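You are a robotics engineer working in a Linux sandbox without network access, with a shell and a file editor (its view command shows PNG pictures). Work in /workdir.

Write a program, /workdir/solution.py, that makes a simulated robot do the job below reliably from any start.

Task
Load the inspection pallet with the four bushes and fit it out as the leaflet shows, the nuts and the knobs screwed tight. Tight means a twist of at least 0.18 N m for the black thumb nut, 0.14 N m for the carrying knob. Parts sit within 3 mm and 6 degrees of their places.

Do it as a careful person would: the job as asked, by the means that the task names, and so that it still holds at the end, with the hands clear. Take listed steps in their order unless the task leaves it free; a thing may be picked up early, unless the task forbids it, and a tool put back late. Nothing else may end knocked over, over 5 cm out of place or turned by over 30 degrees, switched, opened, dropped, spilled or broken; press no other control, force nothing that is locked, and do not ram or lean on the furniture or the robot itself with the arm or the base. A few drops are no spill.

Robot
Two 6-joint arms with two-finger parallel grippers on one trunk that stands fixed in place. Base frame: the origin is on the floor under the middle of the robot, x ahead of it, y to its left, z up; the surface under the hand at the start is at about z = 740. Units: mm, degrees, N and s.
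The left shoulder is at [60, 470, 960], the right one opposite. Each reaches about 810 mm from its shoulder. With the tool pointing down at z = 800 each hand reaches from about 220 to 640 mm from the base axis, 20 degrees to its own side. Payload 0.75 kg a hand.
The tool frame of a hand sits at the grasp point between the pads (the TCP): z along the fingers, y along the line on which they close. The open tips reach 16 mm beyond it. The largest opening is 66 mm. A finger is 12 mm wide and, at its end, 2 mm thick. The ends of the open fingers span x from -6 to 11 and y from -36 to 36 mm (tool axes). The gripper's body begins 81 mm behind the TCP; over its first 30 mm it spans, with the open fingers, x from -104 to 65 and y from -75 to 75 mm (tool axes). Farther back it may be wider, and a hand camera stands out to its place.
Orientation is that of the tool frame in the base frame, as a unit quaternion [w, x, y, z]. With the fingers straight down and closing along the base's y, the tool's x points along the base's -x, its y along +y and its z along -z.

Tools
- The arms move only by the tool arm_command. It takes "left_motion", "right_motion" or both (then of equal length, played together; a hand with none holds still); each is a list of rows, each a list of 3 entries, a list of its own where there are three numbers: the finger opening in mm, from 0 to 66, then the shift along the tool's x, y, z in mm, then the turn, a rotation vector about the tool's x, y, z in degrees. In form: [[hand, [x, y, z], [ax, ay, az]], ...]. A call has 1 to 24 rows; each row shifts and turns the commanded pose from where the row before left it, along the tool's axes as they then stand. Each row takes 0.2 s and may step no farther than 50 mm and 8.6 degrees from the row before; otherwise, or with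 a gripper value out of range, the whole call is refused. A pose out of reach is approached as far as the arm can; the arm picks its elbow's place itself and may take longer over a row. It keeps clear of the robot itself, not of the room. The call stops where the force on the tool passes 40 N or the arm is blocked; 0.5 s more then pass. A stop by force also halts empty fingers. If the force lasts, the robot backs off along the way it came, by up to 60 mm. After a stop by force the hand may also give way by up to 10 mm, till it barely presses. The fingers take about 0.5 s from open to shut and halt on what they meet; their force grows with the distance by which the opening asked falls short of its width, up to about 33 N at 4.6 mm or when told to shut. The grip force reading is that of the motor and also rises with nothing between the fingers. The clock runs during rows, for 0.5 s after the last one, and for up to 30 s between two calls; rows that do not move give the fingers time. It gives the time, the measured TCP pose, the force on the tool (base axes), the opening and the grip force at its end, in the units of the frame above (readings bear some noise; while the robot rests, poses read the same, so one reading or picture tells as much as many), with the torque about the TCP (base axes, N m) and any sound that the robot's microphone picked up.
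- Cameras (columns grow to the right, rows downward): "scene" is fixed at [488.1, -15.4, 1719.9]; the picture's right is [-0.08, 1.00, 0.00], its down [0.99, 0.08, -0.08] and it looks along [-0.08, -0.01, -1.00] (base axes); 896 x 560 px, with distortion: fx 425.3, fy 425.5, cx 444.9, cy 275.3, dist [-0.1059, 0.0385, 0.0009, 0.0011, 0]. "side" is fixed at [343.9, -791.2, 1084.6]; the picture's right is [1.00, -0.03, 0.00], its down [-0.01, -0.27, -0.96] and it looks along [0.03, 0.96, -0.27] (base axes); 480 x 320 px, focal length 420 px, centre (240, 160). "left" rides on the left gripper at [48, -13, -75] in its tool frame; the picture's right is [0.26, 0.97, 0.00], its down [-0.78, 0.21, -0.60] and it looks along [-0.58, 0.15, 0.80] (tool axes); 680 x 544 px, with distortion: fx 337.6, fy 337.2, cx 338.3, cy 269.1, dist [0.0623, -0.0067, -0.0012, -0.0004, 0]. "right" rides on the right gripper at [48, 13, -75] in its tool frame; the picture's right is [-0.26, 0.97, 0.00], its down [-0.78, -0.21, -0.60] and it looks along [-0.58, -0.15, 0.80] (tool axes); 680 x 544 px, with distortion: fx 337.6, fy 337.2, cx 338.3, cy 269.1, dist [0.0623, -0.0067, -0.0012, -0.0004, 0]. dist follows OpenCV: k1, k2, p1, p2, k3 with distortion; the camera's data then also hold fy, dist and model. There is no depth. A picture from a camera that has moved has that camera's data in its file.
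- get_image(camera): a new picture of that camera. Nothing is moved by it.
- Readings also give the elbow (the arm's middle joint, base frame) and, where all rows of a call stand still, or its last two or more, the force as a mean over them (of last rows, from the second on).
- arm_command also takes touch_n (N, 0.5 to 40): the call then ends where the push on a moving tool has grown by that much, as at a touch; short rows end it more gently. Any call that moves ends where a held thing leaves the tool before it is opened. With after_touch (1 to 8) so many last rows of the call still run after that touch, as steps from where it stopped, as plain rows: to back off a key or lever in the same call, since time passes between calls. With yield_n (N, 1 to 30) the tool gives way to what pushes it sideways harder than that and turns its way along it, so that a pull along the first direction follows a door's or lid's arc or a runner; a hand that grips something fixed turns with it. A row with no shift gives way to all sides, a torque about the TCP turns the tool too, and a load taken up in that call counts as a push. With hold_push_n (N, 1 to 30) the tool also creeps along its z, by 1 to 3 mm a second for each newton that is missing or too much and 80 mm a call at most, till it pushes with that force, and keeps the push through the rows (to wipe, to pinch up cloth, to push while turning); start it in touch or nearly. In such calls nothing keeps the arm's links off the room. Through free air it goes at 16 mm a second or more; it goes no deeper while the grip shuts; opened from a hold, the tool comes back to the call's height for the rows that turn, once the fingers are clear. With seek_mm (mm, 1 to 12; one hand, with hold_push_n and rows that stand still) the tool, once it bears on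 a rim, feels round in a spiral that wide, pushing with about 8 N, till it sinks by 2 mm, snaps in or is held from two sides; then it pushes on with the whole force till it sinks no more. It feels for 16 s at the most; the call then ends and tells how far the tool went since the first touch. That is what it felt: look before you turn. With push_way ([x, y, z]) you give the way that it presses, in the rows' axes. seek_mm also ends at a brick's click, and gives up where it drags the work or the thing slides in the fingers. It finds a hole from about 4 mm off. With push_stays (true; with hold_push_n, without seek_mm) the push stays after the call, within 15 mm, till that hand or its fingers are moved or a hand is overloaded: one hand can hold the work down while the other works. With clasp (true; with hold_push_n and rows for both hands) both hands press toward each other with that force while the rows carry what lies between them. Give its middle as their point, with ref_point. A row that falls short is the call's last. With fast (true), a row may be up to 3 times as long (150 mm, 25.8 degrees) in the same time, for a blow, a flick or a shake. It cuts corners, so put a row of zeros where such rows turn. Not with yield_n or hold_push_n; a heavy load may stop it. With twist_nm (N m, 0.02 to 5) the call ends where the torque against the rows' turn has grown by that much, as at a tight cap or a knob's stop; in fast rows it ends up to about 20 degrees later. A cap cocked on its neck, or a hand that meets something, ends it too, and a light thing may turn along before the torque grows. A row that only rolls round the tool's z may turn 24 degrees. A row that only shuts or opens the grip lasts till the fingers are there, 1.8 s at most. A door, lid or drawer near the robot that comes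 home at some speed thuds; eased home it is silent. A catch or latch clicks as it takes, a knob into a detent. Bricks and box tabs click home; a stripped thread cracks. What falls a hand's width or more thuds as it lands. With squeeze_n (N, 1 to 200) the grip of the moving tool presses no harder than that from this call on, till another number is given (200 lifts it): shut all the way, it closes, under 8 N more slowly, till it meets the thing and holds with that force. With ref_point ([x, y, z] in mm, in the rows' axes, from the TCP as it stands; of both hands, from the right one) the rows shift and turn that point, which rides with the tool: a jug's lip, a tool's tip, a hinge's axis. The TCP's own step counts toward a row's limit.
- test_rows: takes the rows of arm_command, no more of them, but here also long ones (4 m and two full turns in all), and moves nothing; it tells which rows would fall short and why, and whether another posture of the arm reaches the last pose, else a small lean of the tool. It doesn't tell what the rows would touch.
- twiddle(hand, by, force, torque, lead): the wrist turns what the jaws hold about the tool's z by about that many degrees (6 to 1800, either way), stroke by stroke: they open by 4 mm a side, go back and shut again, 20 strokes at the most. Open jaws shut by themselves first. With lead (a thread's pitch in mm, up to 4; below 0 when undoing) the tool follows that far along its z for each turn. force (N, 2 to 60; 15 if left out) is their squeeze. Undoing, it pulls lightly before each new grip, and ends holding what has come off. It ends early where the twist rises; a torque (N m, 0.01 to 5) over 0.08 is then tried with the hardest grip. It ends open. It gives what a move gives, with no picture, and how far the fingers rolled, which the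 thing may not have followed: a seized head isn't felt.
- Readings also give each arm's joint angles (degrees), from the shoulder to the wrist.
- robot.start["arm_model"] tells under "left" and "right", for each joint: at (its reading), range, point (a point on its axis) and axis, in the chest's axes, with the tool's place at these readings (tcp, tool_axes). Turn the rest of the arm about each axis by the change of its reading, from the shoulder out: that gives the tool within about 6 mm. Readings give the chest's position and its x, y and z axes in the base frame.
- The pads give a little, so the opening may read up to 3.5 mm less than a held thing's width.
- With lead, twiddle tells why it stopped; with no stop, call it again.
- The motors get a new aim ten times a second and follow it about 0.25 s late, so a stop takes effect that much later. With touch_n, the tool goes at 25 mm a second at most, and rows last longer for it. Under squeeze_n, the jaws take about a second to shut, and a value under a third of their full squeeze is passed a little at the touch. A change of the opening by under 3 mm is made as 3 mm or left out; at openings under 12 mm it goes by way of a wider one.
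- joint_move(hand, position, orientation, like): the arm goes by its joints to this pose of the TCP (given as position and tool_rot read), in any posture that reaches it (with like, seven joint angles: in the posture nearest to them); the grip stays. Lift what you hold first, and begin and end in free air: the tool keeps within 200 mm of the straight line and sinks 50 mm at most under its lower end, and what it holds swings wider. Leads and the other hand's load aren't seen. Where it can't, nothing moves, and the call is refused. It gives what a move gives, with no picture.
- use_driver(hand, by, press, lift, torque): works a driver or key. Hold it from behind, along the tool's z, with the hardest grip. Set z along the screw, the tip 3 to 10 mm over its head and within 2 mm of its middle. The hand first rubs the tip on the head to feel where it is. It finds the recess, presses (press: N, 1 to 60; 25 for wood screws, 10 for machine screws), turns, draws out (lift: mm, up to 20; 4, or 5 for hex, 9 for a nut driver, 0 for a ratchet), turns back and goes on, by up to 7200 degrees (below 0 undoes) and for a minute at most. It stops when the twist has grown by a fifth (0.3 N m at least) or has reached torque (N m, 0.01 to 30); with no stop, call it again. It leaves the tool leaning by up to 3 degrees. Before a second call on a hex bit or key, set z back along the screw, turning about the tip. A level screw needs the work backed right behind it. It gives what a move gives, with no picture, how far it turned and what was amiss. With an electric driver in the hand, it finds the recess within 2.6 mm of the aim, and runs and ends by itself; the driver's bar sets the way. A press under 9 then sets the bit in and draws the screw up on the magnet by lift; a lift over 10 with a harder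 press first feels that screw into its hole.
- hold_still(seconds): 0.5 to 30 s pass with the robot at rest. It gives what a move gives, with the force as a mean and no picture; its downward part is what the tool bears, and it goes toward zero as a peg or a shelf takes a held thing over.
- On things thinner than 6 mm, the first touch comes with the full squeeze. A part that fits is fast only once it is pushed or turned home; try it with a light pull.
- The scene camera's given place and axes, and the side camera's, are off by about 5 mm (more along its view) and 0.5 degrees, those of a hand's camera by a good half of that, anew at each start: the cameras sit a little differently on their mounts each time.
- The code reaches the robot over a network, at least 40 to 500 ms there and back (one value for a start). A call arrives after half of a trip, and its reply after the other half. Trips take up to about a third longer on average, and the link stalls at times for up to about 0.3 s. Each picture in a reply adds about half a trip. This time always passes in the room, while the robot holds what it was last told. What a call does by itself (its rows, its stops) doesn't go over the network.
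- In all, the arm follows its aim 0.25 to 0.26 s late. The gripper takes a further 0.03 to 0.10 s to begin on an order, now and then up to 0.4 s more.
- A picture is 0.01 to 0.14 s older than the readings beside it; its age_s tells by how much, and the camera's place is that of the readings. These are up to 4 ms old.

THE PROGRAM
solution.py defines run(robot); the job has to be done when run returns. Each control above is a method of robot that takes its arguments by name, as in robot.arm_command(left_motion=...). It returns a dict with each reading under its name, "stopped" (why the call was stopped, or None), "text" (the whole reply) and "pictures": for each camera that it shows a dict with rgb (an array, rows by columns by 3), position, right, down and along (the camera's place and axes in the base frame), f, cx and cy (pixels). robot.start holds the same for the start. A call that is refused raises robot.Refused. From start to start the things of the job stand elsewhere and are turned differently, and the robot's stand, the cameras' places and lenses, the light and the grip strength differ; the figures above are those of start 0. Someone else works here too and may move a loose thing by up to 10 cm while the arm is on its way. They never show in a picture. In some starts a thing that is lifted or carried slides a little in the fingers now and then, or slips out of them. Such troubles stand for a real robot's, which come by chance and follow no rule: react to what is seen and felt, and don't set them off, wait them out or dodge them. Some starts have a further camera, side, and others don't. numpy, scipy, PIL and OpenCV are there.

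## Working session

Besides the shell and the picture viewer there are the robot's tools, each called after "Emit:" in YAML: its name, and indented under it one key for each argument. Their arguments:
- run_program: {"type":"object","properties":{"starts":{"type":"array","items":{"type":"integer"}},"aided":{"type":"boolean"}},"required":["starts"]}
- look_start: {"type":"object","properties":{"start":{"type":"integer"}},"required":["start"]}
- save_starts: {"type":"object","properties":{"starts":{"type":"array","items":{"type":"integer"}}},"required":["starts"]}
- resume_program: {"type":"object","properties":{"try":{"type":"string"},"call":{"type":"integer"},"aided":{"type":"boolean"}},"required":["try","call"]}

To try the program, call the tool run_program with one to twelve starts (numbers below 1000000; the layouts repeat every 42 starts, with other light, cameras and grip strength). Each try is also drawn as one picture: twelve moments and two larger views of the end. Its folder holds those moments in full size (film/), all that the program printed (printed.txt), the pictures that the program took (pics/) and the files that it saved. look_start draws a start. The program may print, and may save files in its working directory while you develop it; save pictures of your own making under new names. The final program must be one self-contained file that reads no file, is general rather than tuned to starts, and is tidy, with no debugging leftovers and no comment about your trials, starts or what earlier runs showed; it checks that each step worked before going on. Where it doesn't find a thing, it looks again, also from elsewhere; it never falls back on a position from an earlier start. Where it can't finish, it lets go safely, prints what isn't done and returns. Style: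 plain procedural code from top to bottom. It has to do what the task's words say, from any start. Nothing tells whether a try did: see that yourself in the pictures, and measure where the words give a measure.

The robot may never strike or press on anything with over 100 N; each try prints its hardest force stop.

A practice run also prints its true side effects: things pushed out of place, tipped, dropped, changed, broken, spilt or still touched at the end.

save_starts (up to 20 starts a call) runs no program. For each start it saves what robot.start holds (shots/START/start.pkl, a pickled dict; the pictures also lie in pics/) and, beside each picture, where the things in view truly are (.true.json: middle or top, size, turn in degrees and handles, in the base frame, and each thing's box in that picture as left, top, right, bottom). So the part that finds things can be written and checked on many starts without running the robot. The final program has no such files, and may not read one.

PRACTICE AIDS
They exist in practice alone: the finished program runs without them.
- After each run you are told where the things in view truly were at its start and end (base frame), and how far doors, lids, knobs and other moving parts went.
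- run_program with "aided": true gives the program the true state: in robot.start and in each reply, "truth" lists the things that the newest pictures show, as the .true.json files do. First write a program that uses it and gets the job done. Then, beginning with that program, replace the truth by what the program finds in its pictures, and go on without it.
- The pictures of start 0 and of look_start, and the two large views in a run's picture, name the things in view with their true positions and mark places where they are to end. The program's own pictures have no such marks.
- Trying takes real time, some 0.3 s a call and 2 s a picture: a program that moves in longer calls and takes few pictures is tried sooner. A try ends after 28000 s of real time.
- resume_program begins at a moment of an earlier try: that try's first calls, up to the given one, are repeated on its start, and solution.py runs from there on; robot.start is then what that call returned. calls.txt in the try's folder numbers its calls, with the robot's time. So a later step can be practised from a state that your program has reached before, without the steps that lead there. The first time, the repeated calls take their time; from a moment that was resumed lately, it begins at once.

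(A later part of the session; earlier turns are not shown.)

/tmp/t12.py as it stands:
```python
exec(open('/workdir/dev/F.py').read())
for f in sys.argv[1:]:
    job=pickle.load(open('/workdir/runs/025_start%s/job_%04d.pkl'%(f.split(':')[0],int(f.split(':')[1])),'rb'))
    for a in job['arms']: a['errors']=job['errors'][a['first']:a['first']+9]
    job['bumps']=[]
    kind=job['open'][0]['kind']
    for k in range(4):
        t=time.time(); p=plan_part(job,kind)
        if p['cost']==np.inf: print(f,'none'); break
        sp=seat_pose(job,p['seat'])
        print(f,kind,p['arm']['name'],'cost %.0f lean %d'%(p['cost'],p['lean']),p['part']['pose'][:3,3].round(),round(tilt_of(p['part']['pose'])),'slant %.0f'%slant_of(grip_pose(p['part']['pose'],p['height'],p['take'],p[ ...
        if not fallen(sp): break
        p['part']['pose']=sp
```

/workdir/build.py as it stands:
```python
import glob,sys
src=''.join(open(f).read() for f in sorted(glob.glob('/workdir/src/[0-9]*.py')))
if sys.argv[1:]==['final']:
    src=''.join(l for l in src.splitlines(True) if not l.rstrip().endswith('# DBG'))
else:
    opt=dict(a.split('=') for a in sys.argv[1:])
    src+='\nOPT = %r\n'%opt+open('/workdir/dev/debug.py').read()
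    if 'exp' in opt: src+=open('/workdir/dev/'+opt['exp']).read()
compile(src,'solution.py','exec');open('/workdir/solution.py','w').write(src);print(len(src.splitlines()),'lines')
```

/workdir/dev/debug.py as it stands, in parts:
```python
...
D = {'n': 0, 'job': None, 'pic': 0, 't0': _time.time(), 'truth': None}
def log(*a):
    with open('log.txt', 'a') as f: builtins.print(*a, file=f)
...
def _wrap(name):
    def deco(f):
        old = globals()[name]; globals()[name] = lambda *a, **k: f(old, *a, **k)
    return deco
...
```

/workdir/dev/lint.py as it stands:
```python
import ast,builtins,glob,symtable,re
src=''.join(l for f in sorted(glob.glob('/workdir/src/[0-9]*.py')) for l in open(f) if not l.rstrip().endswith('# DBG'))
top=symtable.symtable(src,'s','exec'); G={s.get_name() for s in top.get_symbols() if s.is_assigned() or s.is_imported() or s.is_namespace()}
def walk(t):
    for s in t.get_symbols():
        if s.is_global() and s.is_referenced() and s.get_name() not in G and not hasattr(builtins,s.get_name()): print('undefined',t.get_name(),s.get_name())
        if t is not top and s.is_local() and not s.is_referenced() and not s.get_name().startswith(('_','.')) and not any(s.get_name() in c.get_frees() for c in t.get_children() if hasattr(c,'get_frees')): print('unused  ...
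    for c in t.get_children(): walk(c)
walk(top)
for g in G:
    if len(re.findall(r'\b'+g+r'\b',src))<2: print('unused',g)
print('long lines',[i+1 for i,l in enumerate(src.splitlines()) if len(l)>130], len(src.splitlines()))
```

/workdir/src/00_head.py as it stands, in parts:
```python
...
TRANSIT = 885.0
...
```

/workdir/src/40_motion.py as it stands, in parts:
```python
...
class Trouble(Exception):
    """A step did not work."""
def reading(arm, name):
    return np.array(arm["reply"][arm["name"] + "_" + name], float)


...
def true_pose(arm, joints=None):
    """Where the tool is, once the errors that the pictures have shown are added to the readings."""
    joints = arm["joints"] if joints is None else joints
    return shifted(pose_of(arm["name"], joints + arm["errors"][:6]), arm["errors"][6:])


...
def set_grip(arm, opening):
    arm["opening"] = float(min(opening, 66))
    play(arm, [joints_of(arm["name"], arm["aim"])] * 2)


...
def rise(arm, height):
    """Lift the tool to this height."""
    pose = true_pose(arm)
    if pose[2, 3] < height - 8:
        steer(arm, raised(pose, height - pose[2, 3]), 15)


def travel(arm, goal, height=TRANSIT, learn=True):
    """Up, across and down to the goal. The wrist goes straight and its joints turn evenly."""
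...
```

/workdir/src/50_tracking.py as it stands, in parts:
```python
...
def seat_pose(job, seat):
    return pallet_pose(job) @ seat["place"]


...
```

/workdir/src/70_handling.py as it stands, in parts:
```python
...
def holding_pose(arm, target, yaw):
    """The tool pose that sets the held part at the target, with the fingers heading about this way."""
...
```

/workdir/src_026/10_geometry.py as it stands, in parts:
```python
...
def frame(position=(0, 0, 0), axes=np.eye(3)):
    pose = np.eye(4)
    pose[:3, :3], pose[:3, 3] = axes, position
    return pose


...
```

```bash
cd /workdir; cat src/60*.py
```

```text
# ---------------------------------------------------------------- choosing hand and grip

def relief_of(job, without):
    """The height of everything on the bench but one part, cell by cell, with a narrow and a wide margin."""
    relief = np.full(GRID.shape[:2], TABLE, np.float32)
    relief[slab_mask(pallet_pose(job), PALLET) | slab_mask(job["rack"], RACK)] = DECK
    shapes = [carry(pallet_pose(job), 4 * ring(8) + (x, y, height)) for x, y, height in STUDS]
    shapes += [carry(seat_pose(job, seat), part_points(seat["kind"])) for seat in job["fitted"] if seat is not without]
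    shapes += [carry(part["pose"], part_points(part["kind"])) for part in job["loose"] if part is not without]
    for points in sorted(shapes + job["bumps"], key=lambda p: p[:, 2].max()):
        cv2.fillConvexPoly(relief, cv2.convexHull(cells_of(points).round().astype(np.int32)), points[:, 2].max())
    for foot, width in job["boards"]:
        local = carry(inv(foot), GRID)
        relief = np.maximum(relief, TABLE + np.clip(1.7 * local[..., 0], 0, 320) * (np.abs(local[..., 1]) < width / 2))
    return [cv2.dilate(relief.astype(np.float32), disc(margin)) for margin in (2, 8)]


def slant_of(axes):
    """How far the fingers point from straight down."""
    return 180 - tilt_of(axes)


def grip_pose(pose, height, yaw, lean):
    """The tool's pose on a part, by the heading and lean that it has once the part stands."""
    axes = turn(pose[:3, 0] * tilt_of(pose)) @ tool_axes(yaw, lean)
    return raised(frame(carry(pose, (0, 0, height)) - axes @ PINCH, axes), min(slant_of(axes) / 16, 2.4))


def hand_points(arm, width):
    """Points all over the underside of a hand whose fingers open and shut on this width, in the tool frame."""
    rail = [(x, y, z) for x, z in ((-38, -99), (-22, -79), (0, -79), (22, -79), (35, -99)) for y in range(-77, 78, 7)]
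    housing = [(x, y, z) for x, z in ((-104, -95), (-85, -103), (-113, -115)) for y in range(-24, 25, 6)]
    camera = [arm["mount"][:3, 3] + (x, y, z) for x, z in ((-4, -6), (7, 4), (18, -8)) for y in range(-12, 13, 4)]
    fingers = [finger_points(opening, side) for opening in (width - 2, width + 12) for side in (1, -1)]
    return np.vstack(fingers + [rail, housing, camera])


def pose_cost(arm, pose, points, reliefs):
    """How awkward a pose is for the arm, and how near the hand comes to other things there."""
    slant = slant_of(pose)
    if slant > 70:
        return np.inf
    swing, lift, bend, swivel, pitch, roll = np.abs(joints_for(arm, pose))
    if swing > 73 or norm(carry(pose, (0, 0, -WRIST))[:2]) < 215:
        return np.inf
    if lift > 69.5 or not 24 < bend < 150 or swivel > 100 or not 18 < pitch < 118 or roll > 150:
        return np.inf
    stretch = max(56 - bend, 0) ** 2 / 25 + max(40 - bend, 0) + 8 * max(lift - 66, 0)
    points = carry(pose, points)
    hard, soft = ((sample(relief, cells_of(points)[None])[0] - points[:, 2]).max() for relief in reliefs)
    return (stretch + max(36 - pitch, 0) + (swivel + roll) / 20 + 0.15 * slant + 0.015 * max(slant - 20, 0) ** 2
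            + np.clip(25 * hard, 0, 100 + max(hard, 0)) + np.clip(2 * soft, 0, 10))


def cost_of(plan):
    return plan["cost"]


def plan_move(arm, kind, source, target, reliefs, sweep):
    """The easiest grip by which this arm takes a part from the source to the target and there turns it by sweep."""
    best = {"cost": np.inf}
    leans, swing = (range(-180, 180, 5), 150) if fallen(source) else (LEANS, 100)
    for height, across, width, unwelcome in PARTS[kind]["grips"]:
        points = hand_points(arm, width)
        for lean in leans:
            cost, yaws = unwelcome + 6 * max(abs(lean - 5) - 45, 0) * (fallen(source) and not fallen(target)), []
            for pose in (source, target):
                if cost >= best["cost"]:
                    break
                if kind == "clamp" or fallen(pose):
                    choices = heading(pose[:, 0]) + (across if kind == "clamp" else 90) + np.array([0, 180])
                else:
                    choices = heading(pose[:3, 3] - SHOULDER[arm["name"]]) + np.arange(swing, -swing - 1, -10)
                costs = [pose_cost(arm, grip_pose(pose, height, yaw, lean), points, reliefs) for yaw in choices]
                if pose is target:
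                    costs = [max(costs[k:k + sweep // 10 + 1]) for k in range(len(costs) - sweep // 10)]
                cost += min(costs)
                yaws.append(choices[np.argmin(costs)])
            if cost < best["cost"]:
                best = {"cost": cost, "arm": arm, "lean": lean, "height": height, "width": width,
                        "take": yaws[0], "put": yaws[1]}
    return best


def easiest(job, part, seats, reliefs):
    """The easiest move of the part to one of these seats, by either arm."""
    plans = [{"cost": np.inf, "seat": seats[0] if seats else None}]
    for arm, seat in product(job["arms"], seats):
        sweep = FIRST_TURN if part["kind"] in THREADS and seat["entry"] else 0
        plans.append(dict(plan_move(arm, part["kind"], part["pose"], seat_pose(job, seat), reliefs, sweep), seat=seat))
    return dict(min(plans, key=cost_of), part=part)


def by_way_of(job, part, stops, seats, reliefs, best):
    """The move to one of the stops, if going on from there to one of the seats is easier than the best plan so far."""
    for stop in stops:
        plan = easiest(job, part, [stop], reliefs)
        if plan["cost"] + 35 < best["cost"]:
            onward = easiest(job, dict(part, pose=seat_pose(job, stop)), seats, reliefs)
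            best = min(best, dict(plan, cost=plan["cost"] + 35 + onward["cost"], then=onward["seat"]), key=cost_of)
    return best


def bench_spots(job, hands, without=None):
    """Free spots on the bench that these hands reach well."""
    room = morph(job["free"] & (relief_of(job, without)[0] <= TABLE), cv2.MORPH_ERODE, 36)
    spots, chosen = GRID[room] * (1, 1, 0) + (0, 0, TABLE), []
    while len(spots) and len(chosen) < 3:
        awkward = np.max([np.abs(norm(spots - SHOULDER[name], axis=1) - 480) for name in hands], 0)
        chosen.append(spots[(awkward + 3 * np.maximum(320 - spots[:, 0], 0)).argmin()])
        spots = spots[norm(spots - chosen[-1], axis=1) > 50]
    return chosen


def bench_stop(job, kind, pose):
    return {"kind": kind, "place": inv(pallet_pose(job)) @ pose, "entry": 0}


def plan_righting(job, part):
    """How to stand a fallen part up; or else to lay it so that this can be done; or, before that, to lay it in the open."""
    kind, reliefs = part["kind"], relief_of(job, part)
    spots = [spot for name in HANDS for spot in bench_spots(job, [name], part)]

    def lays(tilt, places):
        return [bench_stop(job, kind, resting(kind, spot, yaw, tilt)) for spot in places for yaw in range(0, 360, 60)]

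    stands = open_seats(job, kind) if PARTS[kind]["foot"] < 0 else [bench_stop(job, kind, upright(*spot)) for spot in spots]
    if tilt_of(part["pose"]) > 160:
        part["pose"] = min((frame(part["pose"][:3, 3], tipped(yaw, 180)) for yaw in range(0, 180, 20)),
                           key=lambda pose: easiest(job, dict(part, pose=pose), lays(180, spots[::3]), reliefs)["cost"])
    best = easiest(job, part, stands, reliefs)
    if best["cost"] > 70:
        best = by_way_of(job, part, lays(RESTS[kind][0], spots), stands, reliefs, best)
    if best["cost"] > 140:
        best = by_way_of(job, part, lays(RESTS[kind][-1], spots[::2]), lays(RESTS[kind][0], spots[::3]), reliefs, best)
    return best


def plan_part(job, kind):
    """Which loose part goes to which seat next, by which hand and grip; or where it is set down for another grip."""
    pegged, seats = PARTS[kind]["foot"] < 0, open_seats(job, kind)
    parts = [part for part in job["loose"] if part["kind"] == kind]
    if not parts:
        raise Trouble(f"no loose {kind} is seen")
    for part in parts:
        if fallen(part["pose"]):
            return plan_righting(job, part)
        if any(part.get("seat") is seat for seat in seats):
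            return easiest(job, part, [part["seat"]], relief_of(job, part))
    parts = [(part, relief_of(job, part)) for part in [part for part in parts if part.get("strayed")] or parts]
    plans = [[easiest(job, part, [seat], reliefs) for part, reliefs in parts] for seat in seats]
    pairs = zip(*linear_sum_assignment([[min(plan["cost"], 150) for plan in row] for row in plans]))
    best = (max if pegged else min)((plans[row][column] for row, column in pairs), key=cost_of)
    if best["cost"] > 50:
        target = best["seat"]
        stops = [seat for seat in seats if seat is not target]
        if not pegged:
            stops = [bench_stop(job, kind, upright(*spot)) for spot in bench_spots(job, HANDS)]
        for part, reliefs in parts:
            best = by_way_of(job, part, stops, [target], reliefs, best)
    return best


def plan_strokes(job, seat):
    """The arm, the lean and the first and last heading of a long and easy stroke round a threaded part."""
    pose, reliefs = seat_pose(job, seat), relief_of(job, seat)
    height, _, width, _ = PARTS[seat["kind"]]["grips"][0]
    rounds = []
    for arm, lean in product(job["arms"], LEANS):
        points = hand_points(arm, width + 2)
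        yaws = heading(pose[:3, 3] - SHOULDER[arm["name"]]) + np.arange(150, -151, -5)
        rounds.append((arm, lean, yaws, [pose_cost(arm, grip_pose(pose, height, yaw, lean), points, reliefs) for yaw in yaws]))
    for limit, enough in ((24, 80), (32, 70), (42, 55), (54, 40), (70, 30), (99, 15)):
        best = {"cost": 0, "first": 0, "last": 0}
        for arm, lean, yaws, costs in rounds:
            total = 0
            for yaw, cost in zip(yaws, costs):
                if total >= 0:
                    total, first = 0, yaw
                total += cost - limit
                best = min(best, {"cost": total, "arm": arm, "lean": lean, "first": first, "last": yaw}, key=cost_of)
        if best["first"] - best["last"] >= enough:
            return dict(best, height=height)
    raise Trouble(f"there is no room to turn the {seat['kind']}")


def plan_deep_strokes(job, seat):
    """Short strokes on a nut with the fingers reaching down astride its clamp, which gives them a better hold."""
    pose, reliefs = seat_pose(job, seat), relief_of(job, seat)
    height, _, width, _ = PARTS["nut"]["grips"][0]
    plans = []
    for arm, lean, middle in product(job["arms"], range(0, 40, 4), heading(pose[:, 0]) + np.array([0, 180])):
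        ahead = heading(pose[:3, 3] - SHOULDER[arm["name"]])
        first, last = ahead + wrapped(middle - ahead) + (10, -10)
        cost = max(pose_cost(arm, grip_pose(pose, height, yaw, lean), hand_points(arm, width), reliefs) for yaw in (first, last))
        plans.append({"cost": cost, "arm": arm, "lean": lean, "first": first, "last": last, "height": -4.5 - lean / 16})
    return min(plans, key=cost_of)
```

```bash
cd /workdir; cat src/70*.py src/80*.py; cat dev/e_drop.py
```

```text
# ---------------------------------------------------------------- taking and fitting parts

def take(job, plan):
    """Look at the part, grip it and lift it; but leave it if it turns out to need another plan."""
    arm, part = plan["arm"], plan["part"]
    kind, tilt = part["kind"], tilt_of(part["pose"])
    across = plan["take"] - heading(part["pose"][:, 0])

    def goal(above):
        return raised(grip_pose(part["pose"], plan["height"], heading(part["pose"][:, 0]) + across, plan["lean"]), above)

    def seen_from(back):
        travel(arm, shifted(goal(clear + 12), -back * goal(0)[:3, 2]))
        return search_part(hand_view(arm), part)

    clear = carry(part["pose"], part_points(kind))[:, 2].max() - carry(part["pose"], (0, 0, plan["height"]))[2] + 14
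    arm["opening"] = min(plan["width"] + 26, 66)
    job["loose"] = [other for other in job["loose"] if other is not part]
    if not (seen_from(28) or seen_from(70)):
        job["misses"].append(part)
        raise Trouble(f"the {kind} is not where it was")
    if "seat" not in part and count_as_fitted(job, part):
        return
    if abs(tilt_of(part["pose"]) - tilt) > 15:
        job["loose"].append(part)
        return
    arm["opening"] = min(plan["width"] + (20 if kind == "knob" else 14), 66)
    travel(arm, goal(clear), goal(clear)[2, 3])
    if not (track_part(hand_view(arm), part, 1.5, 6) or track_part(hand_view(arm), part, 5, 40)):
        raise Trouble(f"the {kind} is not where it was")
    for across_by in (2.5, 1.2):
        settle(arm, goal(clear), across_by, 8)
        steer(arm, goal(4), 4)
        if miss_of(arm, goal(4))[2] > -4 or reading(arm, "ft_force")[2] < 6:
            break
        tips = [carry(true_pose(arm), finger_points(arm["opening"], side)) for side in (1, -1)]
        steer(arm, goal(clear))
        set_grip(arm, plan["width"] + 5)
    else:
        job["bumps"] += [points[points[:, 2] < points[:, 2].min() + 4] for points in tips]
        raise Trouble(f"the fingers find no room beside the {kind}")
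    for _ in range(4):
        settle(arm, goal(0), 1.0, 1.5)
        set_grip(arm, 0)
        if norm(miss_of(arm, goal(-0.5))) < 3 and grips(arm, plan["width"]):
            break
        if reading(arm, "opening") < plan["width"] / 2:
            raise Trouble(f"the {kind} was gone when the fingers closed")
        set_grip(arm, plan["width"] + 12)
    else:
        raise Trouble(f"the fingers did not close well on the {kind}")
    in_hand = inv(true_pose(arm)) @ part["pose"]
    in_hand[1, 3] -= carry(in_hand, (0, 0, plan["height"]))[1]
    arm["held"] = dict(plan, kind=kind, pose=in_hand, gripped=in_hand, patience=1 + (PARTS[kind]["foot"] < 0))
    job["bumps"] = []
    follow(arm, line_to(arm, raised(true_pose(arm), 22), 4))


def count_as_fitted(job, part):
    """If the part is seen to sit in an open seat, close that seat."""
    kind = part["kind"]
    for seat in open_seats(job, kind):
        place = inv(seat_pose(job, seat)) @ part["pose"]
        askew = fallen(place) or kind == "clamp" and abs(wrapped(heading(place[:, 0]), 180)) > 4
        if norm(place[:2, 3]) < 4.5 and place[2, 3] < rest_height(seat) + 3 and not askew:
            job["open"] = [other for other in job["open"] if other is not seat]
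            job["fitted"].append(seat)
            return True
    return False


def grips(arm, width):
    return -5.5 < reading(arm, "opening") - width < 2


def holding_pose(arm, target, yaw):
    """The tool pose that sets the held part at the target, with the fingers heading about this way."""
    from_part = inv(arm["held"]["pose"])
    spin = wrapped(yaw + 90 - heading(target[:, 0]) - heading(from_part[:, 1]))
    if arm["held"]["kind"] == "clamp":
        spin = 180 * round(spin / 180)
    return target @ upright(0, 0, 0, spin) @ from_part


def feel_in(arm, goal, entry):
    """Bring the held part down on the mouth of its seat, and slide it towards the middle while it rests on the rim."""
    for _ in range(5):
        miss = miss_of(arm, goal)
        over = -miss[2] - entry
        if over < -2:
            return
        follow(arm, [fine_joints(arm, (miss[0], miss[1], -np.clip(over + 2, 2, 4)))], False, 2.0 * (over < 0.7))


def lower(arm):
    """Lower the tool until it bears on something."""
    path = [fine_joints(arm, (0, 0, -depth)) for depth in np.arange(1.5, 5, 1.5)]
    path += [joints_for(arm, raised(true_pose(arm, path[-1]), -depth)) for depth in np.arange(1.5, 40, 1.5)]
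    aims = aims_for(arm, path)
    for first in range(0, len(aims), 2):
        before = working_point(arm)[2]
        play(arm, aims[first:first + 2])
        log('    down', first * 1.5 + 3, working_point(arm), state(arm))  # DBG
        if reading(arm, "ft_force")[2] > (4.5 if before - working_point(arm)[2] < 0.8 else 9):
            return


def put(job, arm, seat, yaw):
    """Bring the held part over the seat, line it up by the pictures and lower it in; where it sticks, try again."""
    kind, entry = seat["kind"], seat["entry"]

    def goal(above):
        return raised(holding_pose(arm, seat_pose(job, seat), yaw), above)

    def look():
        view = hand_view(arm)
        track_held(arm, view)
        return track_pallet(job, arm, view)

    travel(arm, goal(entry + 32))
    if not look() and entry:
        log('S resight', D['n'])  # DBG
        survey(job)
        sight_pallet(job, arm)
        travel(arm, goal(entry + 32))
    steer(arm, goal(entry + 10))
    for offset in np.vstack([np.zeros((2, 3)), 1.0 * ring(4), 1.8 * ring(6)]):
        look()
        steer(arm, shifted(goal(entry + 5), offset))
        settle(arm, shifted(goal(entry + 3), offset), 0.7)
        if entry:
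            feel_in(arm, shifted(goal(0), offset), entry)
        lower(arm)
        look()
        above = -miss_of(arm, goal(0))[2]
        log('S put', D['n'], kind, offset, 'above %.1f' % above, truth_near(job, seat))  # DBG
        if not entry or -4 < above < (0.6 * rest_height(seat) + 0.4 * entry if kind in THREADS else 3):
            return
        steer(arm, raised(true_pose(arm), entry + 8 - above), 3)
    arm["held"]["patience"] -= 1
    arm["sighted"] = False
    raise Trouble(f"the {kind} does not go in")


def let_go(arm, wider=14):
    """Take the push off and open the fingers."""
    follow(arm, [arm["joints"]], False)
    set_grip(arm, reading(arm, "opening") + wider)
    arm["held"], arm["point"] = None, PINCH


def leave(job, arm, seat):
    """Let go of the part, draw the hand up and see where the part has come to rest."""
    kind, seat["tried"] = seat["kind"], True
    let_go(arm, 18 if kind in THREADS else 14)
    for clear in (22, 40, 65):
        top = carry(seat_pose(job, seat), part_points(kind))[:, 2].max()
        steer(arm, raised(true_pose(arm), top + rest_height(seat) + clear - working_point(arm)[2]))
        view = hand_view(arm)
        track_pallet(job, arm, view)
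        part = part_in(job, seat)
        if track_part(view, part, clear / 15, clear // 3):
            log('S done', D['n'], kind, clear, (inv(seat_pose(job, seat)) @ part['pose'])[:3, 3], truth_near(job, seat))  # DBG
            return part
    raise Trouble(f"the {kind} is not where it was put")


# ---------------------------------------------------------------- screwing

def stance(arm):
    """The heading and the lean of the tool."""
    pose = true_pose(arm)
    ahead = heading(pose[:3, 3] - SHOULDER[arm["name"]])
    return np.array([ahead + wrapped(heading(pose[:, 1]) - 90 - ahead), -np.degrees(np.arcsin(pose[2, 0]))])


def stroke(job, arm, seat, angle, step, towards=None, push=0.0, limit=None):
    """Turn what the fingers hold clockwise about its stud. Tells whether the twist rose to the limit (N m)."""
    begin, centre, before = true_pose(arm), working_point(arm), stance(arm)[0]
    whole = np.r_[(0, 0) if towards is None else (towards - centre)[:2], 0, 0, 0, -angle]
    path = [joints_for(arm, twist(share * whole, centre) @ begin) for share in np.linspace(0, 1, int(angle / step) + 2)[1:]]
    job["spread"][18:, 18:] += np.diag([1, 1, 0.6]) ** 2
    reached = play(arm, aims_for(arm, path), twist_nm=limit) if limit else follow(arm, path, False, push)
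    seat["turned"] += wrapped(before - stance(arm)[0])
    log('S stroke', D['n'], limit and round(limit, 2), reached, round(seat["turned"]), 'tw %.2f' % felt_twist(arm), carry(inv(seat_pose(job, seat)), working_point(arm)).round(1), state(arm), truth_near(job, seat))  # DBG
    return reached


def start_thread(job, arm, seat):
    """Turn the held part a little on its stud, so that the thread takes."""
    for _ in range(3):
        stroke(job, arm, seat, FIRST_TURN / 3, 3, push=3.0)
        if arm["joints"][2] < 34:
            break


def reach_for(job, seat, plan):
    """Bring the open hand over a threaded part."""
    arm = plan["arm"]
    height, _, width, _ = PARTS[seat["kind"]]["grips"][0]
    use_arm(job, arm)
    arm["opening"] = width + 16
    travel(arm, grip_pose(seat_pose(job, seat), height + 30, plan["first"], plan["lean"]), TRANSIT - 20)
    if not track_pallet(job, arm, hand_view(arm)):
        sight_pallet(job, arm)
        travel(arm, grip_pose(seat_pose(job, seat), height + 30, plan["first"], plan["lean"]))


def regrip(job, seat, plan):
    """Swing the open fingers back round a threaded part, look at it, and grip it again."""
    arm, kind, first = plan["arm"], seat["kind"], (plan["first"], plan["lean"])
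    height, _, width, _ = PARTS[kind]["grips"][0]
    way = np.linspace(stance(arm), first, int(np.abs(first - stance(arm)).max() / (8 - plan["lean"] / 12)) + 2)
    follow(arm, [joints_for(arm, grip_pose(seat_pose(job, seat), rest_height(seat) + height + 5, *each)) for each in way],
           not arm["astray"])
    view = hand_view(arm)
    track_pallet(job, arm, view)
    part = part_in(job, seat)
    if track_part(view, part, 1.5, 6) or track_part(view, part, 5, 50):
        job["errors"][18:20] += 0.6 * (part["pose"] - seat_pose(job, seat))[:2, 3]
    if plan["height"] < 0:
        steer(arm, grip_pose(part["pose"], plan["height"] + 3, *first), 3)
    settle(arm, grip_pose(part["pose"], plan["height"], *first), 1.2, 1.8)
    set_grip(arm, 0)
    if not grips(arm, width):
        raise Trouble(f"the fingers did not close on the {kind}")


def run_down(job, seat, plan):
    """Turn a threaded part down to its seat. Where the strokes drag the pallet along, the next ones lean against that."""
    arm, sweep = plan["arm"], plan["first"] - plan["last"]
    pieces = int(sweep / max(110 - 4 * plan["lean"], 30)) + 1
    reach_for(job, seat, plan)
    home = seat_pose(job, seat)[:3, 3]
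    while rest_height(seat) > 0.1:
        regrip(job, seat, plan)
        centre, back = working_point(arm), np.clip(0.6 * (home - seat_pose(job, seat)[:3, 3]), -4, 4)
        log('S back', D['n'], back)  # DBG
        for piece in range(1, pieces + 1):
            if rest_height(seat) > 0.1:
                stroke(job, arm, seat, sweep / pieces, max(8 - plan["lean"] / 5, 3), centre + back * piece / pieces)
        let_go(arm, 17)


def twist_to(job, seat, plan, limit, strokes):
    """Turn a threaded part on, in so many strokes at most, until its twist rises to the limit. Tells whether it did."""
    sweep = min(plan["first"] - plan["last"], 54)
    plan = dict(plan, first=(plan["first"] + plan["last"] + sweep) / 2)
    reach_for(job, seat, plan)
    for _ in range(strokes):
        regrip(job, seat, plan)
        reached = stroke(job, plan["arm"], seat, sweep, min(sweep / 12, 3), limit=limit)
        let_go(plan["arm"], 20)
        if reached:
            return True
    return False


def screw_down(job, seat):
    """Run a threaded part down and twist it well beyond what makes it tight, or as hard as the fingers can."""
    kind, tight = seat["kind"], THREADS[seat["kind"]]["tight"]
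    plan = plan_strokes(job, seat)
    log('S strokes', plan['arm']['name'], plan['lean'], plan['first'] - plan['last'])  # DBG
    run_down(job, seat, plan)
    if not twist_to(job, seat, plan, 0.55 * tight, 14):
        raise Trouble(f"the {kind} does not come to a stop")
    if kind == "nut":
        plan = min(plan_deep_strokes(job, seat), dict(plan, cost=60), key=cost_of)
        log('S deep', plan['arm']['name'], plan['lean'], plan['cost'])  # DBG
    if not (all(twist_to(job, seat, plan, 1.9 * tight, strokes) for strokes in (5, 2)) or twist_to(job, seat, plan, tight, 2)):
        print(f"The fingers slip on a {kind} before its twist reads {tight} N m.")
    seat["tight"] = True


# ---------------------------------------------------------------- the job

def fit_next(job):
    """Bring the next part to its seat, or to a stop on its way there."""
    kind = job["open"][0]["kind"]
    plan = next((arm["held"] for arm in job["arms"] if arm["held"]), None) or plan_part(job, kind)
    if plan["cost"] == np.inf:
        job["misses"].append(plan["part"])
        raise Trouble(f"a {kind} is out of reach")
    arm, seat = plan["arm"], plan["seat"]
    use_arm(job, arm)
    if not arm["held"]:
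        take(job, plan)
    if not arm["held"]:
        return
    put(job, arm, seat, plan["put"])
    if rest_height(seat):
        start_thread(job, arm, seat)
    part = leave(job, arm, seat)
    if "then" in plan or not seat["entry"]:
        job["loose"].append(dict(part, seat=plan.get("then")))
    elif not count_as_fitted(job, part):
        job["loose"].append(dict(part, seat=seat))


def slack(job):
    return [seat for seat in job["fitted"] if seat["kind"] in THREADS and not seat.get("tight")]


def set_down(job, arm):
    """Set the held part down on a free spot of the bench, or else where it came from."""
    held = arm["held"]
    poses = [resting(held["kind"], spot, 0, 0) for spot in bench_spots(job, [arm["name"]])] + [held["part"]["pose"]]
    ahead = heading(poses[0][:3, 3] - SHOULDER[arm["name"]])
    spin = ahead + 90 - heading(inv(held["pose"])[:, 1])
    put(job, arm, bench_stop(job, held["kind"], upright(*poses[0][:3, 3], spin)), ahead)
    let_go(arm)


def take_stock(job):
    """Free the hands of what they should not grip, and find everything anew."""
    for arm in job["arms"]:
        if arm["opening"] == 0 and not (arm["held"] and grips(arm, arm["held"]["width"])):
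            let_go(arm)
        if arm["held"] and arm["held"]["patience"] <= 0:
            set_down(job, arm)
    survey(job)
    for arm in job["arms"]:
        if not arm["sighted"]:
            use_arm(job, arm)


def finish(job):
    """Set down whatever is still held and take the hands clear."""
    for arm in job["arms"]:
        if arm["held"] and grips(arm, arm["held"]["width"]):
            set_down(job, arm)
        if arm["opening"] == 0:
            let_go(arm)
        park(arm)


def run(robot):
    job = new_job(robot)
    sure, tries = False, 0
    while (job["open"] or slack(job)) and tries < 12:
        to_do = len(job["open"]), len(slack(job))
        try:
            if not sure:
                take_stock(job)
            sure = True
            if slack(job):
                screw_down(job, slack(job)[0])
            else:
                fit_next(job)
        except (Trouble, robot.Refused) as trouble:
            print(f"Trying again: {trouble}.")
            log('S TROUBLE', D['n'], trouble)  # DBG
            sure = False
        tries = tries + 1 if to_do == (len(job["open"]), len(slack(job))) else 0
    for _ in range(3):
        try:
            finish(job)
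            break
        except (Trouble, robot.Refused) as trouble:
            print(f"While clearing the hands: {trouble}.")
    for seat in job["open"]:
        print(f"Not done: a {seat['kind']} is not fitted.")
    for seat in slack(job):
        print(f"Not done: a {seat['kind']} is not tight.")

DROPS = {(452, -86): 0, (474, -130): 1, (509, -165): 2, (506, -127): 3}
def _mode():
    if 'mode' not in D:
        D['mode'] = None
        for t in D['job']['robot'].start.get('truth') or []:
            if 'pallet' in t['name']:
                D['mode'] = next((m for k, m in DROPS.items() if norm(np.subtract(k, t['centre'][:2])) < 1.5), None); break
        log('S mode', D['mode'])
    return D['mode']
@_wrap('put')
def _(old, job, arm, seat, yaw):
    if _mode() is not None and D.get('dropped') != len(job['open']):
        D['dropped'] = len(job['open']); k = (len(job['open']) + _mode()) % 4
        a = true_pose(arm); b = holding_pose(arm, seat_pose(job, seat), yaw)
        if k == 1: rise(arm, a[2, 3] + 40)
        if k > 1: travel(arm, frame(np.r_[(a[:2, 3] + (0.25, 0.6)[k - 2] * (b - a)[:2, 3]), TRANSIT], a[:3, :3]))
        set_grip(arm, reading(arm, 'opening') + 8); rise(arm, 860); set_grip(arm, 0); log('S DROP', D['n'], seat['kind'], k, true_pose(arm)[:3, 3].round())
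        D['show'] = seat['kind']
        raise Trouble('dropped on purpose')
    return old(job, arm, seat, yaw)
@_wrap('survey')
def _(old, job):
    old(job); kind = job['open'][0]['kind'] if job['open'] else 'none'
    if D['n'] > 20: log('S sees', [(p['pose'][:3, 3].round().tolist(), round(float(p.get('doubt', 0)), 1)) for p in job['loose'] if p.get('strayed')], 'TRUE', [(t['centre'], t.get('tilt')) for t in D['truth'] or [] if kind in t['name']])
@_wrap('fit_next')
def _(old, job):
    key = len(job['open']); D['rounds'] = D.get('rounds', 0) + 1 if D.get('key') == key else 0; D['key'] = key
    if D['rounds'] > (5 if _mode() is not None else 8): log('S SKIP', D['n'], job['open'].pop(0)['kind']); raise Trouble('skipped')
    try: return old(job)
    except (Trouble, SystemError, job['robot'].Refused): raise
    except Exception: log('S Error', _tb.format_exc()[-600:]); raise Trouble('error')
@_wrap('screw_down')
def _(old, job, seat):
    _save(job); seat['tries'] = seat.get('tries', 0) + 1
    if _mode() is not None or seat['tries'] > 4: seat['tight'] = True; return
    try: return old(job, seat)
    except (Trouble, SystemError, job['robot'].Refused): raise
    except Exception: log('S Error', _tb.format_exc()[-600:]); seat['tight'] = True; raise Trouble('error')
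```

```bash
cd /workdir; sed -i "s/^    kind=job\['open'\]/    job['bumps']=[]\n    kind=job['open']/" /tmp/t12.py; python3 /tmp/t12.py 2:252 29:39 35:1015 35:865 29:1261; cat dev/debug.py
```

```text
2:252 mandrel right cost 186 lean -115 [ 404. -360.  755.] 115 slant 0 -> [ 477. -534.  756.] 115 slant 0 7.4s
2:252 mandrel right cost 76 lean 80 [ 477. -534.  756.] 115 slant 35 -> [298. -18. 751.] 51 slant 29 4.2s
2:252 mandrel right cost 17 lean -25 [298. -18. 751.] 51 slant 26 -> [ 418. -187.  761.] 0 slant 25 0.2s
29:39 mandrel left cost 182 lean 115 [270. -27. 756.] 115 slant 0 -> [354.  29. 756.] 115 slant 0 22.8s
29:39 mandrel right cost 75 lean -90 [354.  29. 756.] 115 slant 25 -> [ 418. -707.  751.] 51 slant 39 14.3s
29:39 mandrel right cost 17 lean -30 [ 418. -707.  751.] 51 slant 21 -> [ 436. -223.  761.] 0 slant 30 0.6s
35:1015 ball right cost 100 lean -90 [ 494. -418.  764.] 90 slant 0 -> [ 418. -713.  747.] 90 slant 0 14.6s
35:1015 ball right cost 46 lean 45 [ 418. -713.  747.] 90 slant 45 -> [ 513. -117.  761.] 0 slant 45 0.4s
35:865 knob right cost 110 lean -180 [ 373. -211.  781.] 180 slant 0 -> [ 328. -138.  780.] 180 slant 0 16.8s
35:865 knob right cost 126 lean 140 [ 328. -138.  780.] 180 slant 40 -> [ 418. -722.  748.] 77 slant 63 7.1s
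35:865 knob right cost 32 lean -40 [ 418. -722.  748.] 77 slant 37 -> [ 328. -138.  740.] 0 slant 40 0.7s
29:1261 clamp right cost 103 lean 95 [441. -43. 749.] 91 slant 4 -> [ 414. -699.  749.] 90 slant 5 8.1s
29:1261 clamp right cost 56 lean 50 [ 414. -699.  749.] 90 slant 40 -> [ 418. -702.  740.] 0 slant 50 0.3s


# ======== development wrappers (never in the final file)
import builtins, pickle, time as _time, glob as _glob, traceback as _tb, os as _os
np.set_printoptions(suppress=True, linewidth=220, precision=2)
D = {'n': 0, 'job': None, 'pic': 0, 't0': _time.time(), 'truth': None}
def log(*a):
    with open('log.txt', 'a') as f: builtins.print(*a, file=f)
def _extra(r):
    return [l for l in r['text'].split('\n') if l and not l.startswith(('left_', 'right_', 'chest', 'time')) and 'allow' not in l and 'stops so far' not in l]
class _Robot:
    def __init__(s, r): s.r = r; s.start = r.start; s.Refused = r.Refused; D['time'] = r.start['time']
    def __getattr__(s, k):
        def f(**kw):
            r = getattr(s.r, k)(**kw); D['n'] += 1
            if 'time' in r: D['time'] = r['time']
            if r.get('truth'): D['truth'] = r['truth']
            if k != 'get_image' and (_extra(r) or r.get('stopped')) and 'torque grew' not in str(r.get('stopped')): log('   !', D['n'], k, r.get('stopped'), _extra(r)); D['bad'] = D.get('bad', 0) + 1
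            if D.get('bad', 0) > 40 or D['n'] > int(OPT.get('cap', 1800)) or _time.time() - D['t0'] > int(OPT.get('wall', 6000)): raise SystemError('bad')
            return r
        return f
def _wrap(name):
    def deco(f):
        old = globals()[name]; globals()[name] = lambda *a, **k: f(old, *a, **k)
    return deco
def truth_near(job, seat):
    T = D['truth']
    if not T: return ''
    D['pal'] = next((t for t in T if 'pallet' in t['name']), D.get('pal'))
    if not D['pal']: return ''
    p = D['pal']; yaw = job['errors'][20] + wrapped(p['yaw'] - job['errors'][20], 180)
    back = inv(upright(*p['centre'][:2], DECK, yaw)); out = []
    for kind in [seat['kind']] + ['clamp'] * (seat['kind'] == 'nut'):
        c = [(np.r_[carry(back, t['centre'])[:2], t['foot_top_z'][0] - DECK - PARTS[kind]['foot']] - seat['place'][:3, 3], t) for t in T if kind in t['name']]
        if c and min(norm(e[0]) for e in c) < 40:
            d, t = min(c, key=lambda e: norm(e[0])); out.append('TRUE %s yaw %.0f tilt %s' % (d.round(1), wrapped(t['yaw'] - yaw), t.get('tilt')) if not out else 'cl %.0f' % wrapped(t['yaw'] - yaw - 90, 180))
    return ' '.join(out) + ' pal %.0f %.0f %.0f' % (*p['centre'][:2], p['yaw'])
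def state(arm):
    return 'F %s T %s g %.1f/%.0f' % (reading(arm, 'ft_force'), reading(arm, 'wrist_torque'), reading(arm, 'opening'), reading(arm, 'grip_force'))
@_wrap('follow')
def _(old, arm, path, learn=True, *k):
    b = arm['joints']; pa = np.maximum(path, LEAST_JOINTS); A = aims_for(arm, pa); d0 = arm['droop'].copy()
    try: return old(arm, path, learn, *k)
    finally:
        with open('moves.pkl', 'ab') as f: pickle.dump(dict(n=D['n'], hand=arm['name'], learn=learn, begin=b, path=pa[-4:], count=len(pa), aim=A[-1], rest=pa[-1] - d0, end=arm['joints'], F=reading(arm, 'ft_force'), T=reading(arm, 'wrist_torque')), f)
        g = true_pose(arm, path[-1]); t = true_pose(arm)
        log('  go' if learn else '  push', D['n'], arm['name'][0], carry(g, arm['point']).round(1), 'miss', miss_of(arm, g), 'rot %.1f' % norm(turn_of(g[:3, :3] @ t[:3, :3].T)), state(arm), '|', arm['droop'], '%.2f' % arm['friction'][1], arm['joints'].round(), len(path))
@_wrap('set_grip')
def _(old, arm, o):
    old(arm, o); log('  grip', D['n'], o, state(arm))
@_wrap('hand_view')
def _(old, arm):
    v = old(arm); v['tag'] = '%04d' % D['n']; v['im'] = (255 * (v['rgb'] / 255) ** .7).astype(np.uint8); D['arm'] = arm; return v
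@_wrap('best_fit')
def _(old, view, shape, pose, pivot, spread, hidden, *a, **k):
    r = old(view, shape, pose, pivot, spread, hidden, *a, **k)
    if a[0] == 24 and r['share'] < 0.62: return r
    who = [f.name for f in _tb.extract_stack() if f.name not in ('_', '<lambda>')][-1]
    log('   fit', D['n'], who, r['change'], 'hits', r['hits'], 'share %.2f' % r['share'], 'sd', np.sqrt(np.diag(r['spread'])))
    if 'im' in view:
        if 'marks' in r:
            for p, h in zip(r['marks'][2], r['marks'][1]): cv2.circle(view['im'], tuple(p.round().astype(int).tolist()), 1, (0, 255, 0) if h else (255, 0, 255), -1)
        cv2.imwrite('o%s.jpg' % view['tag'], view['im'][..., ::-1])
        with open('fits.pkl', 'ab') as f:
            pickle.dump(dict(n=D['n'], who=who, kind=D.get('kind'), cam=view['pose'], mount=D['arm']['mount'], hand=D['arm']['name'], opening=float(reading(D['arm'], 'opening')), prior=pose, pose=r['pose'], share=r['share'], hits=r['hits']), f)
    return r
@_wrap('track_held')
def _(old, arm, view):
    r = old(arm, view); h = arm['held']; w = true_pose(arm) @ h['pose']; l = inv(pallet_pose(D['job'])) @ w
    log('   held', h['kind'], 'grip pt', carry(h['pose'], (0, 0, h['height'])), 'axis', np.degrees(np.arcsin(h['pose'][:2, 2])), 'on pallet', l[:3, 3], 'tilt %.1f' % tilt_of(l)); return r
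@_wrap('track_pallet')
def _(old, job, arm, *a, **k):
    D['job'] = job; b = inv(pallet_pose(job)) @ true_pose(arm); r = old(job, arm, *a, **k); c = inv(pallet_pose(job)) @ true_pose(arm)
    log('   pallet', r, 'moved', twist_of(c @ inv(b), carry(b, arm['point'])), 'point', carry(c, arm['point']), '|', arm['errors'], job['errors'][18:]); return r
@_wrap('track_part')
def _(old, view, part, *a, **k):
    r = old(view, part, *a, **k); (r or a[1] != 24) and log('   part', part['kind'], '%.0f' % r, 'tilt %.0f' % tilt_of(part['pose']), part['pose'][:3, 3], 'on pallet', (inv(pallet_pose(D['job'])) @ part['pose'])[:3, 3]); return r
@_wrap('plan_part')
def _(old, job, kind, *a):
    t = _time.time(); p = old(job, kind, *a); D['kind'] = kind
    if p['cost'] == np.inf: log('SPLAN none', kind); return p
    log('SPLAN', D['n'], kind, 'RELAY' * ('then' in p), p['width'], p['arm']['name'], 'cost %.0f lean %d take %.0f put %.0f' % (p['cost'], p['lean'], p['take'], p['put']), p['part']['pose'][:3, 3].round(), round(tilt_of(p['part']['pose'])), '->', p['seat']['place'][:3, 3].round(), round(tilt_of(p['seat']['place'])), '%.1fs' % (_time.time() - t)); return p
@_wrap('survey')
def _(old, job, *a):
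    D['job'] = job; r = old(job, *a); log('SURVEY', D['n'], job['errors'][18:], [(p['kind'], p['pose'][:2, 3].round().tolist(), round(float(p.get('doubt', 0)), 1), 'S' * bool(p.get('strayed'))) for p in job['loose']], [(f[:2, 3].round(), round(heading(f[:, 0])), round(w)) for f, w in job['boards']]); return r
def _save(job):
    j = dict(job, robot=None, arms=[dict(a, robot=None, reply={k: v for k, v in a['reply'].items() if k != 'pictures'}) for a in job['arms']])
    pickle.dump(j, open('job_%04d.pkl' % D['n'], 'wb')) if not any(a['held'] for a in job['arms']) else 0
@_wrap('fit_next')
def _(old, job, *a):
    _save(job); log('STEP', D['n'], job['open'][0]['kind'], 'sim %.0f real %.0f' % (D['time'], _time.time() - D['t0']))
    if job['open'][0]['kind'] == OPT.get('stop'): raise SystemError('stop')
    return old(job, *a)
@_wrap('new_job')
def _(old, robot):
    if robot.start['time'] < 1 or not OPT.get('resume'):
        job = D['job'] = old(robot); return job
    job = pickle.load(open(OPT['resume'], 'rb')); job['robot'] = robot; D['job'] = job; D['n'] = int(OPT['resume'][-8:-4])
    for a in job['arms']: a.update(robot=robot, reply=robot.start, errors=job['errors'][a['first']:a['first'] + 9])
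    return job
@_wrap('take_stock')
def _(old, job):
    old(job)
    if 'only' in OPT and not job.get('cut'):
        job['open'] = [s for s in job['open'] if s['kind'] in OPT['only']]; job['cut'] = 1
def job_of(): return D['job']
def felt_twist(arm):
    axis = true_pose(arm)[:3, 2]
    return reading(arm, "wrist_torque") @ axis / axis[2]
@_wrap('run')
def _(old, robot):
    try: (globals().get('experiment') or old)(_Robot(robot))
    except SystemError: pass
    except Exception: log(_tb.format_exc()); builtins.print(_tb.format_exc()[-400:])
    log('END', D['n'], 'sim %.0f real %.0f' % (D['time'], _time.time() - D['t0']))
```

```bash
cd /workdir; for r in 018 019 020 021 022 023 024 025 026; do echo -n "$r: "; for d in runs/${r}_start*/; do grep -h '^END' $d/log.txt 2>/dev/null | awk '{printf "%s/%s/%s ", $2,$4,$6}'; done; echo; done; python3 build.py final; python3 dev/lint.py | grep -v "unused local"; cat dev/N.sh
```

```text
018: 144/206/206 144/211/211 
019: 632/1218/922 
020: 469/1532/1891 313/637/1026 243/472/669 465/1090/1615 111/187/240 22/40/53 
021: 7977/10578/20106 1069/2113/4186 1874/3232/5602 464/794/1283 577/890/1757 985/1813/4109 745/1319/2262 1411/2704/6212 
022: 331/708/907 331/721/896 331/683/833 331/680/864 331/713/892 
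023: 407/926/1129 433/939/1168 417/831/1016 
024: 742/1353/2192 776/1493/2595 801/1497/2850 
025: 1298/2423/4305 1500/3227/5478 1336/2823/4653 1334/2707/4407 1529/2783/5183 297/777/984 1430/2899/4546 1135/2014/3458 1820/3383/4329 1065/2047/2575 121/421/599 1401/2660/4067 
026: 2001/3121/5365 1237/2473/5402 2001/3746/5134 1436/2682/5402 1995/3460/4870 1666/2829/5404 1381/2696/5400 1276/2586/5402 1440/2645/5400 2001/4098/5205 1466/2657/5405 1888/3727/5402 
1615 lines
unused run
long lines [] 1615
grep -E "^S|!|Trace|Error|^END" /workdir/runs/$1/log.txt | grep -v "^SURVEY\|^STEP" | sed "s/ T \[[^]]*\]//; s/  */ /g; s/\.0,/,/g; s/\.0\]/]/g; s/\[ /[/g; s/ \]/]/g; s/\. / /g; s/\.\]/]/g; s/TRUE //" | cut -c1-${2:-170}
```

```bash
cd /workdir; cat > dev/e_drop2.py <<'EOF'

def _mode():
    if 'mode' not in D:
        h = int(abs(np.array(D['job']['robot'].start['pictures']['scene']['position']).sum()) * 10 + D['job']['robot'].start['pictures']['scene']['f'] * 10)
        D['mode'] = h % 4; D['set'] = (h // 4) % 3
        log('S mode', D['mode'], D['set'])
    return D['mode']
@_wrap('take_stock')
def _(old, job):
    old(job); _mode()
    if not job.get('cut'):
        job['cut'] = 1
        if D['set'] == 0: job['open'] = [s for s in job['open'] if s['kind'] == 'ball']
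        if D['set'] == 1: job['open'] = [s for s in job['open'] if s['kind'] in ('mandrel', 'bush', 'clamp') and s['place'][0, 3] > 0]
@_wrap('put')
def _(old, job, arm, seat, yaw):
    if D.get('dropped') != len(job['open']) and not (D['set'] == 1 and seat['kind'] == 'mandrel'):
        D['dropped'] = len(job['open']); k = (len(job['open']) + _mode()) % 4
        a = true_pose(arm); b = holding_pose(arm, seat_pose(job, seat), yaw)
        if k == 1: rise(arm, a[2, 3] + 40)
        if k > 1: travel(arm, frame(np.r_[(a[:2, 3] + (0.25, 0.6)[k - 2] * (b - a)[:2, 3]), TRANSIT], a[:3, :3]))
        set_grip(arm, reading(arm, 'opening') + 8); rise(arm, 860); set_grip(arm, 0); log('S DROP', D['n'], seat['kind'], k, true_pose(arm)[:3, 3].round())
        raise Trouble('dropped on purpose')
    return old(job, arm, seat, yaw)
@_wrap('survey')
def _(old, job):
    old(job); kind = job['open'][0]['kind'] if job['open'] else 'none'
    if D['n'] > 20: log('S sees', [(p['pose'][:3, 3].round().tolist(), round(float(p.get('doubt', 0)), 1)) for p in job['loose'] if p.get('strayed')], 'TRUE', [(t['centre'], t.get('tilt')) for t in D['truth'] or [] if kind in t['name']])
@_wrap('fit_next')
def _(old, job):
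    key = len(job['open']); D['rounds'] = D.get('rounds', 0) + 1 if D.get('key') == key else 0; D['key'] = key
    if D['rounds'] > 7: log('S SKIP', D['n'], job['open'].pop(0)['kind']); raise Trouble('skipped')
    try: return old(job)
    except (Trouble, SystemError, job['robot'].Refused): raise
    except Exception: log('S Error', _tb.format_exc()[-600:]); raise Trouble('error')
@_wrap('renew_aim')
def _(old, arm):
    b = true_pose(arm); old(arm); log('  renew', D['n'], (true_pose(arm) - b)[:3, 3], arm['rows'])
EOF
python3 build.py exp=e_drop2.py wall=1150
```

```text
1780 lines
```

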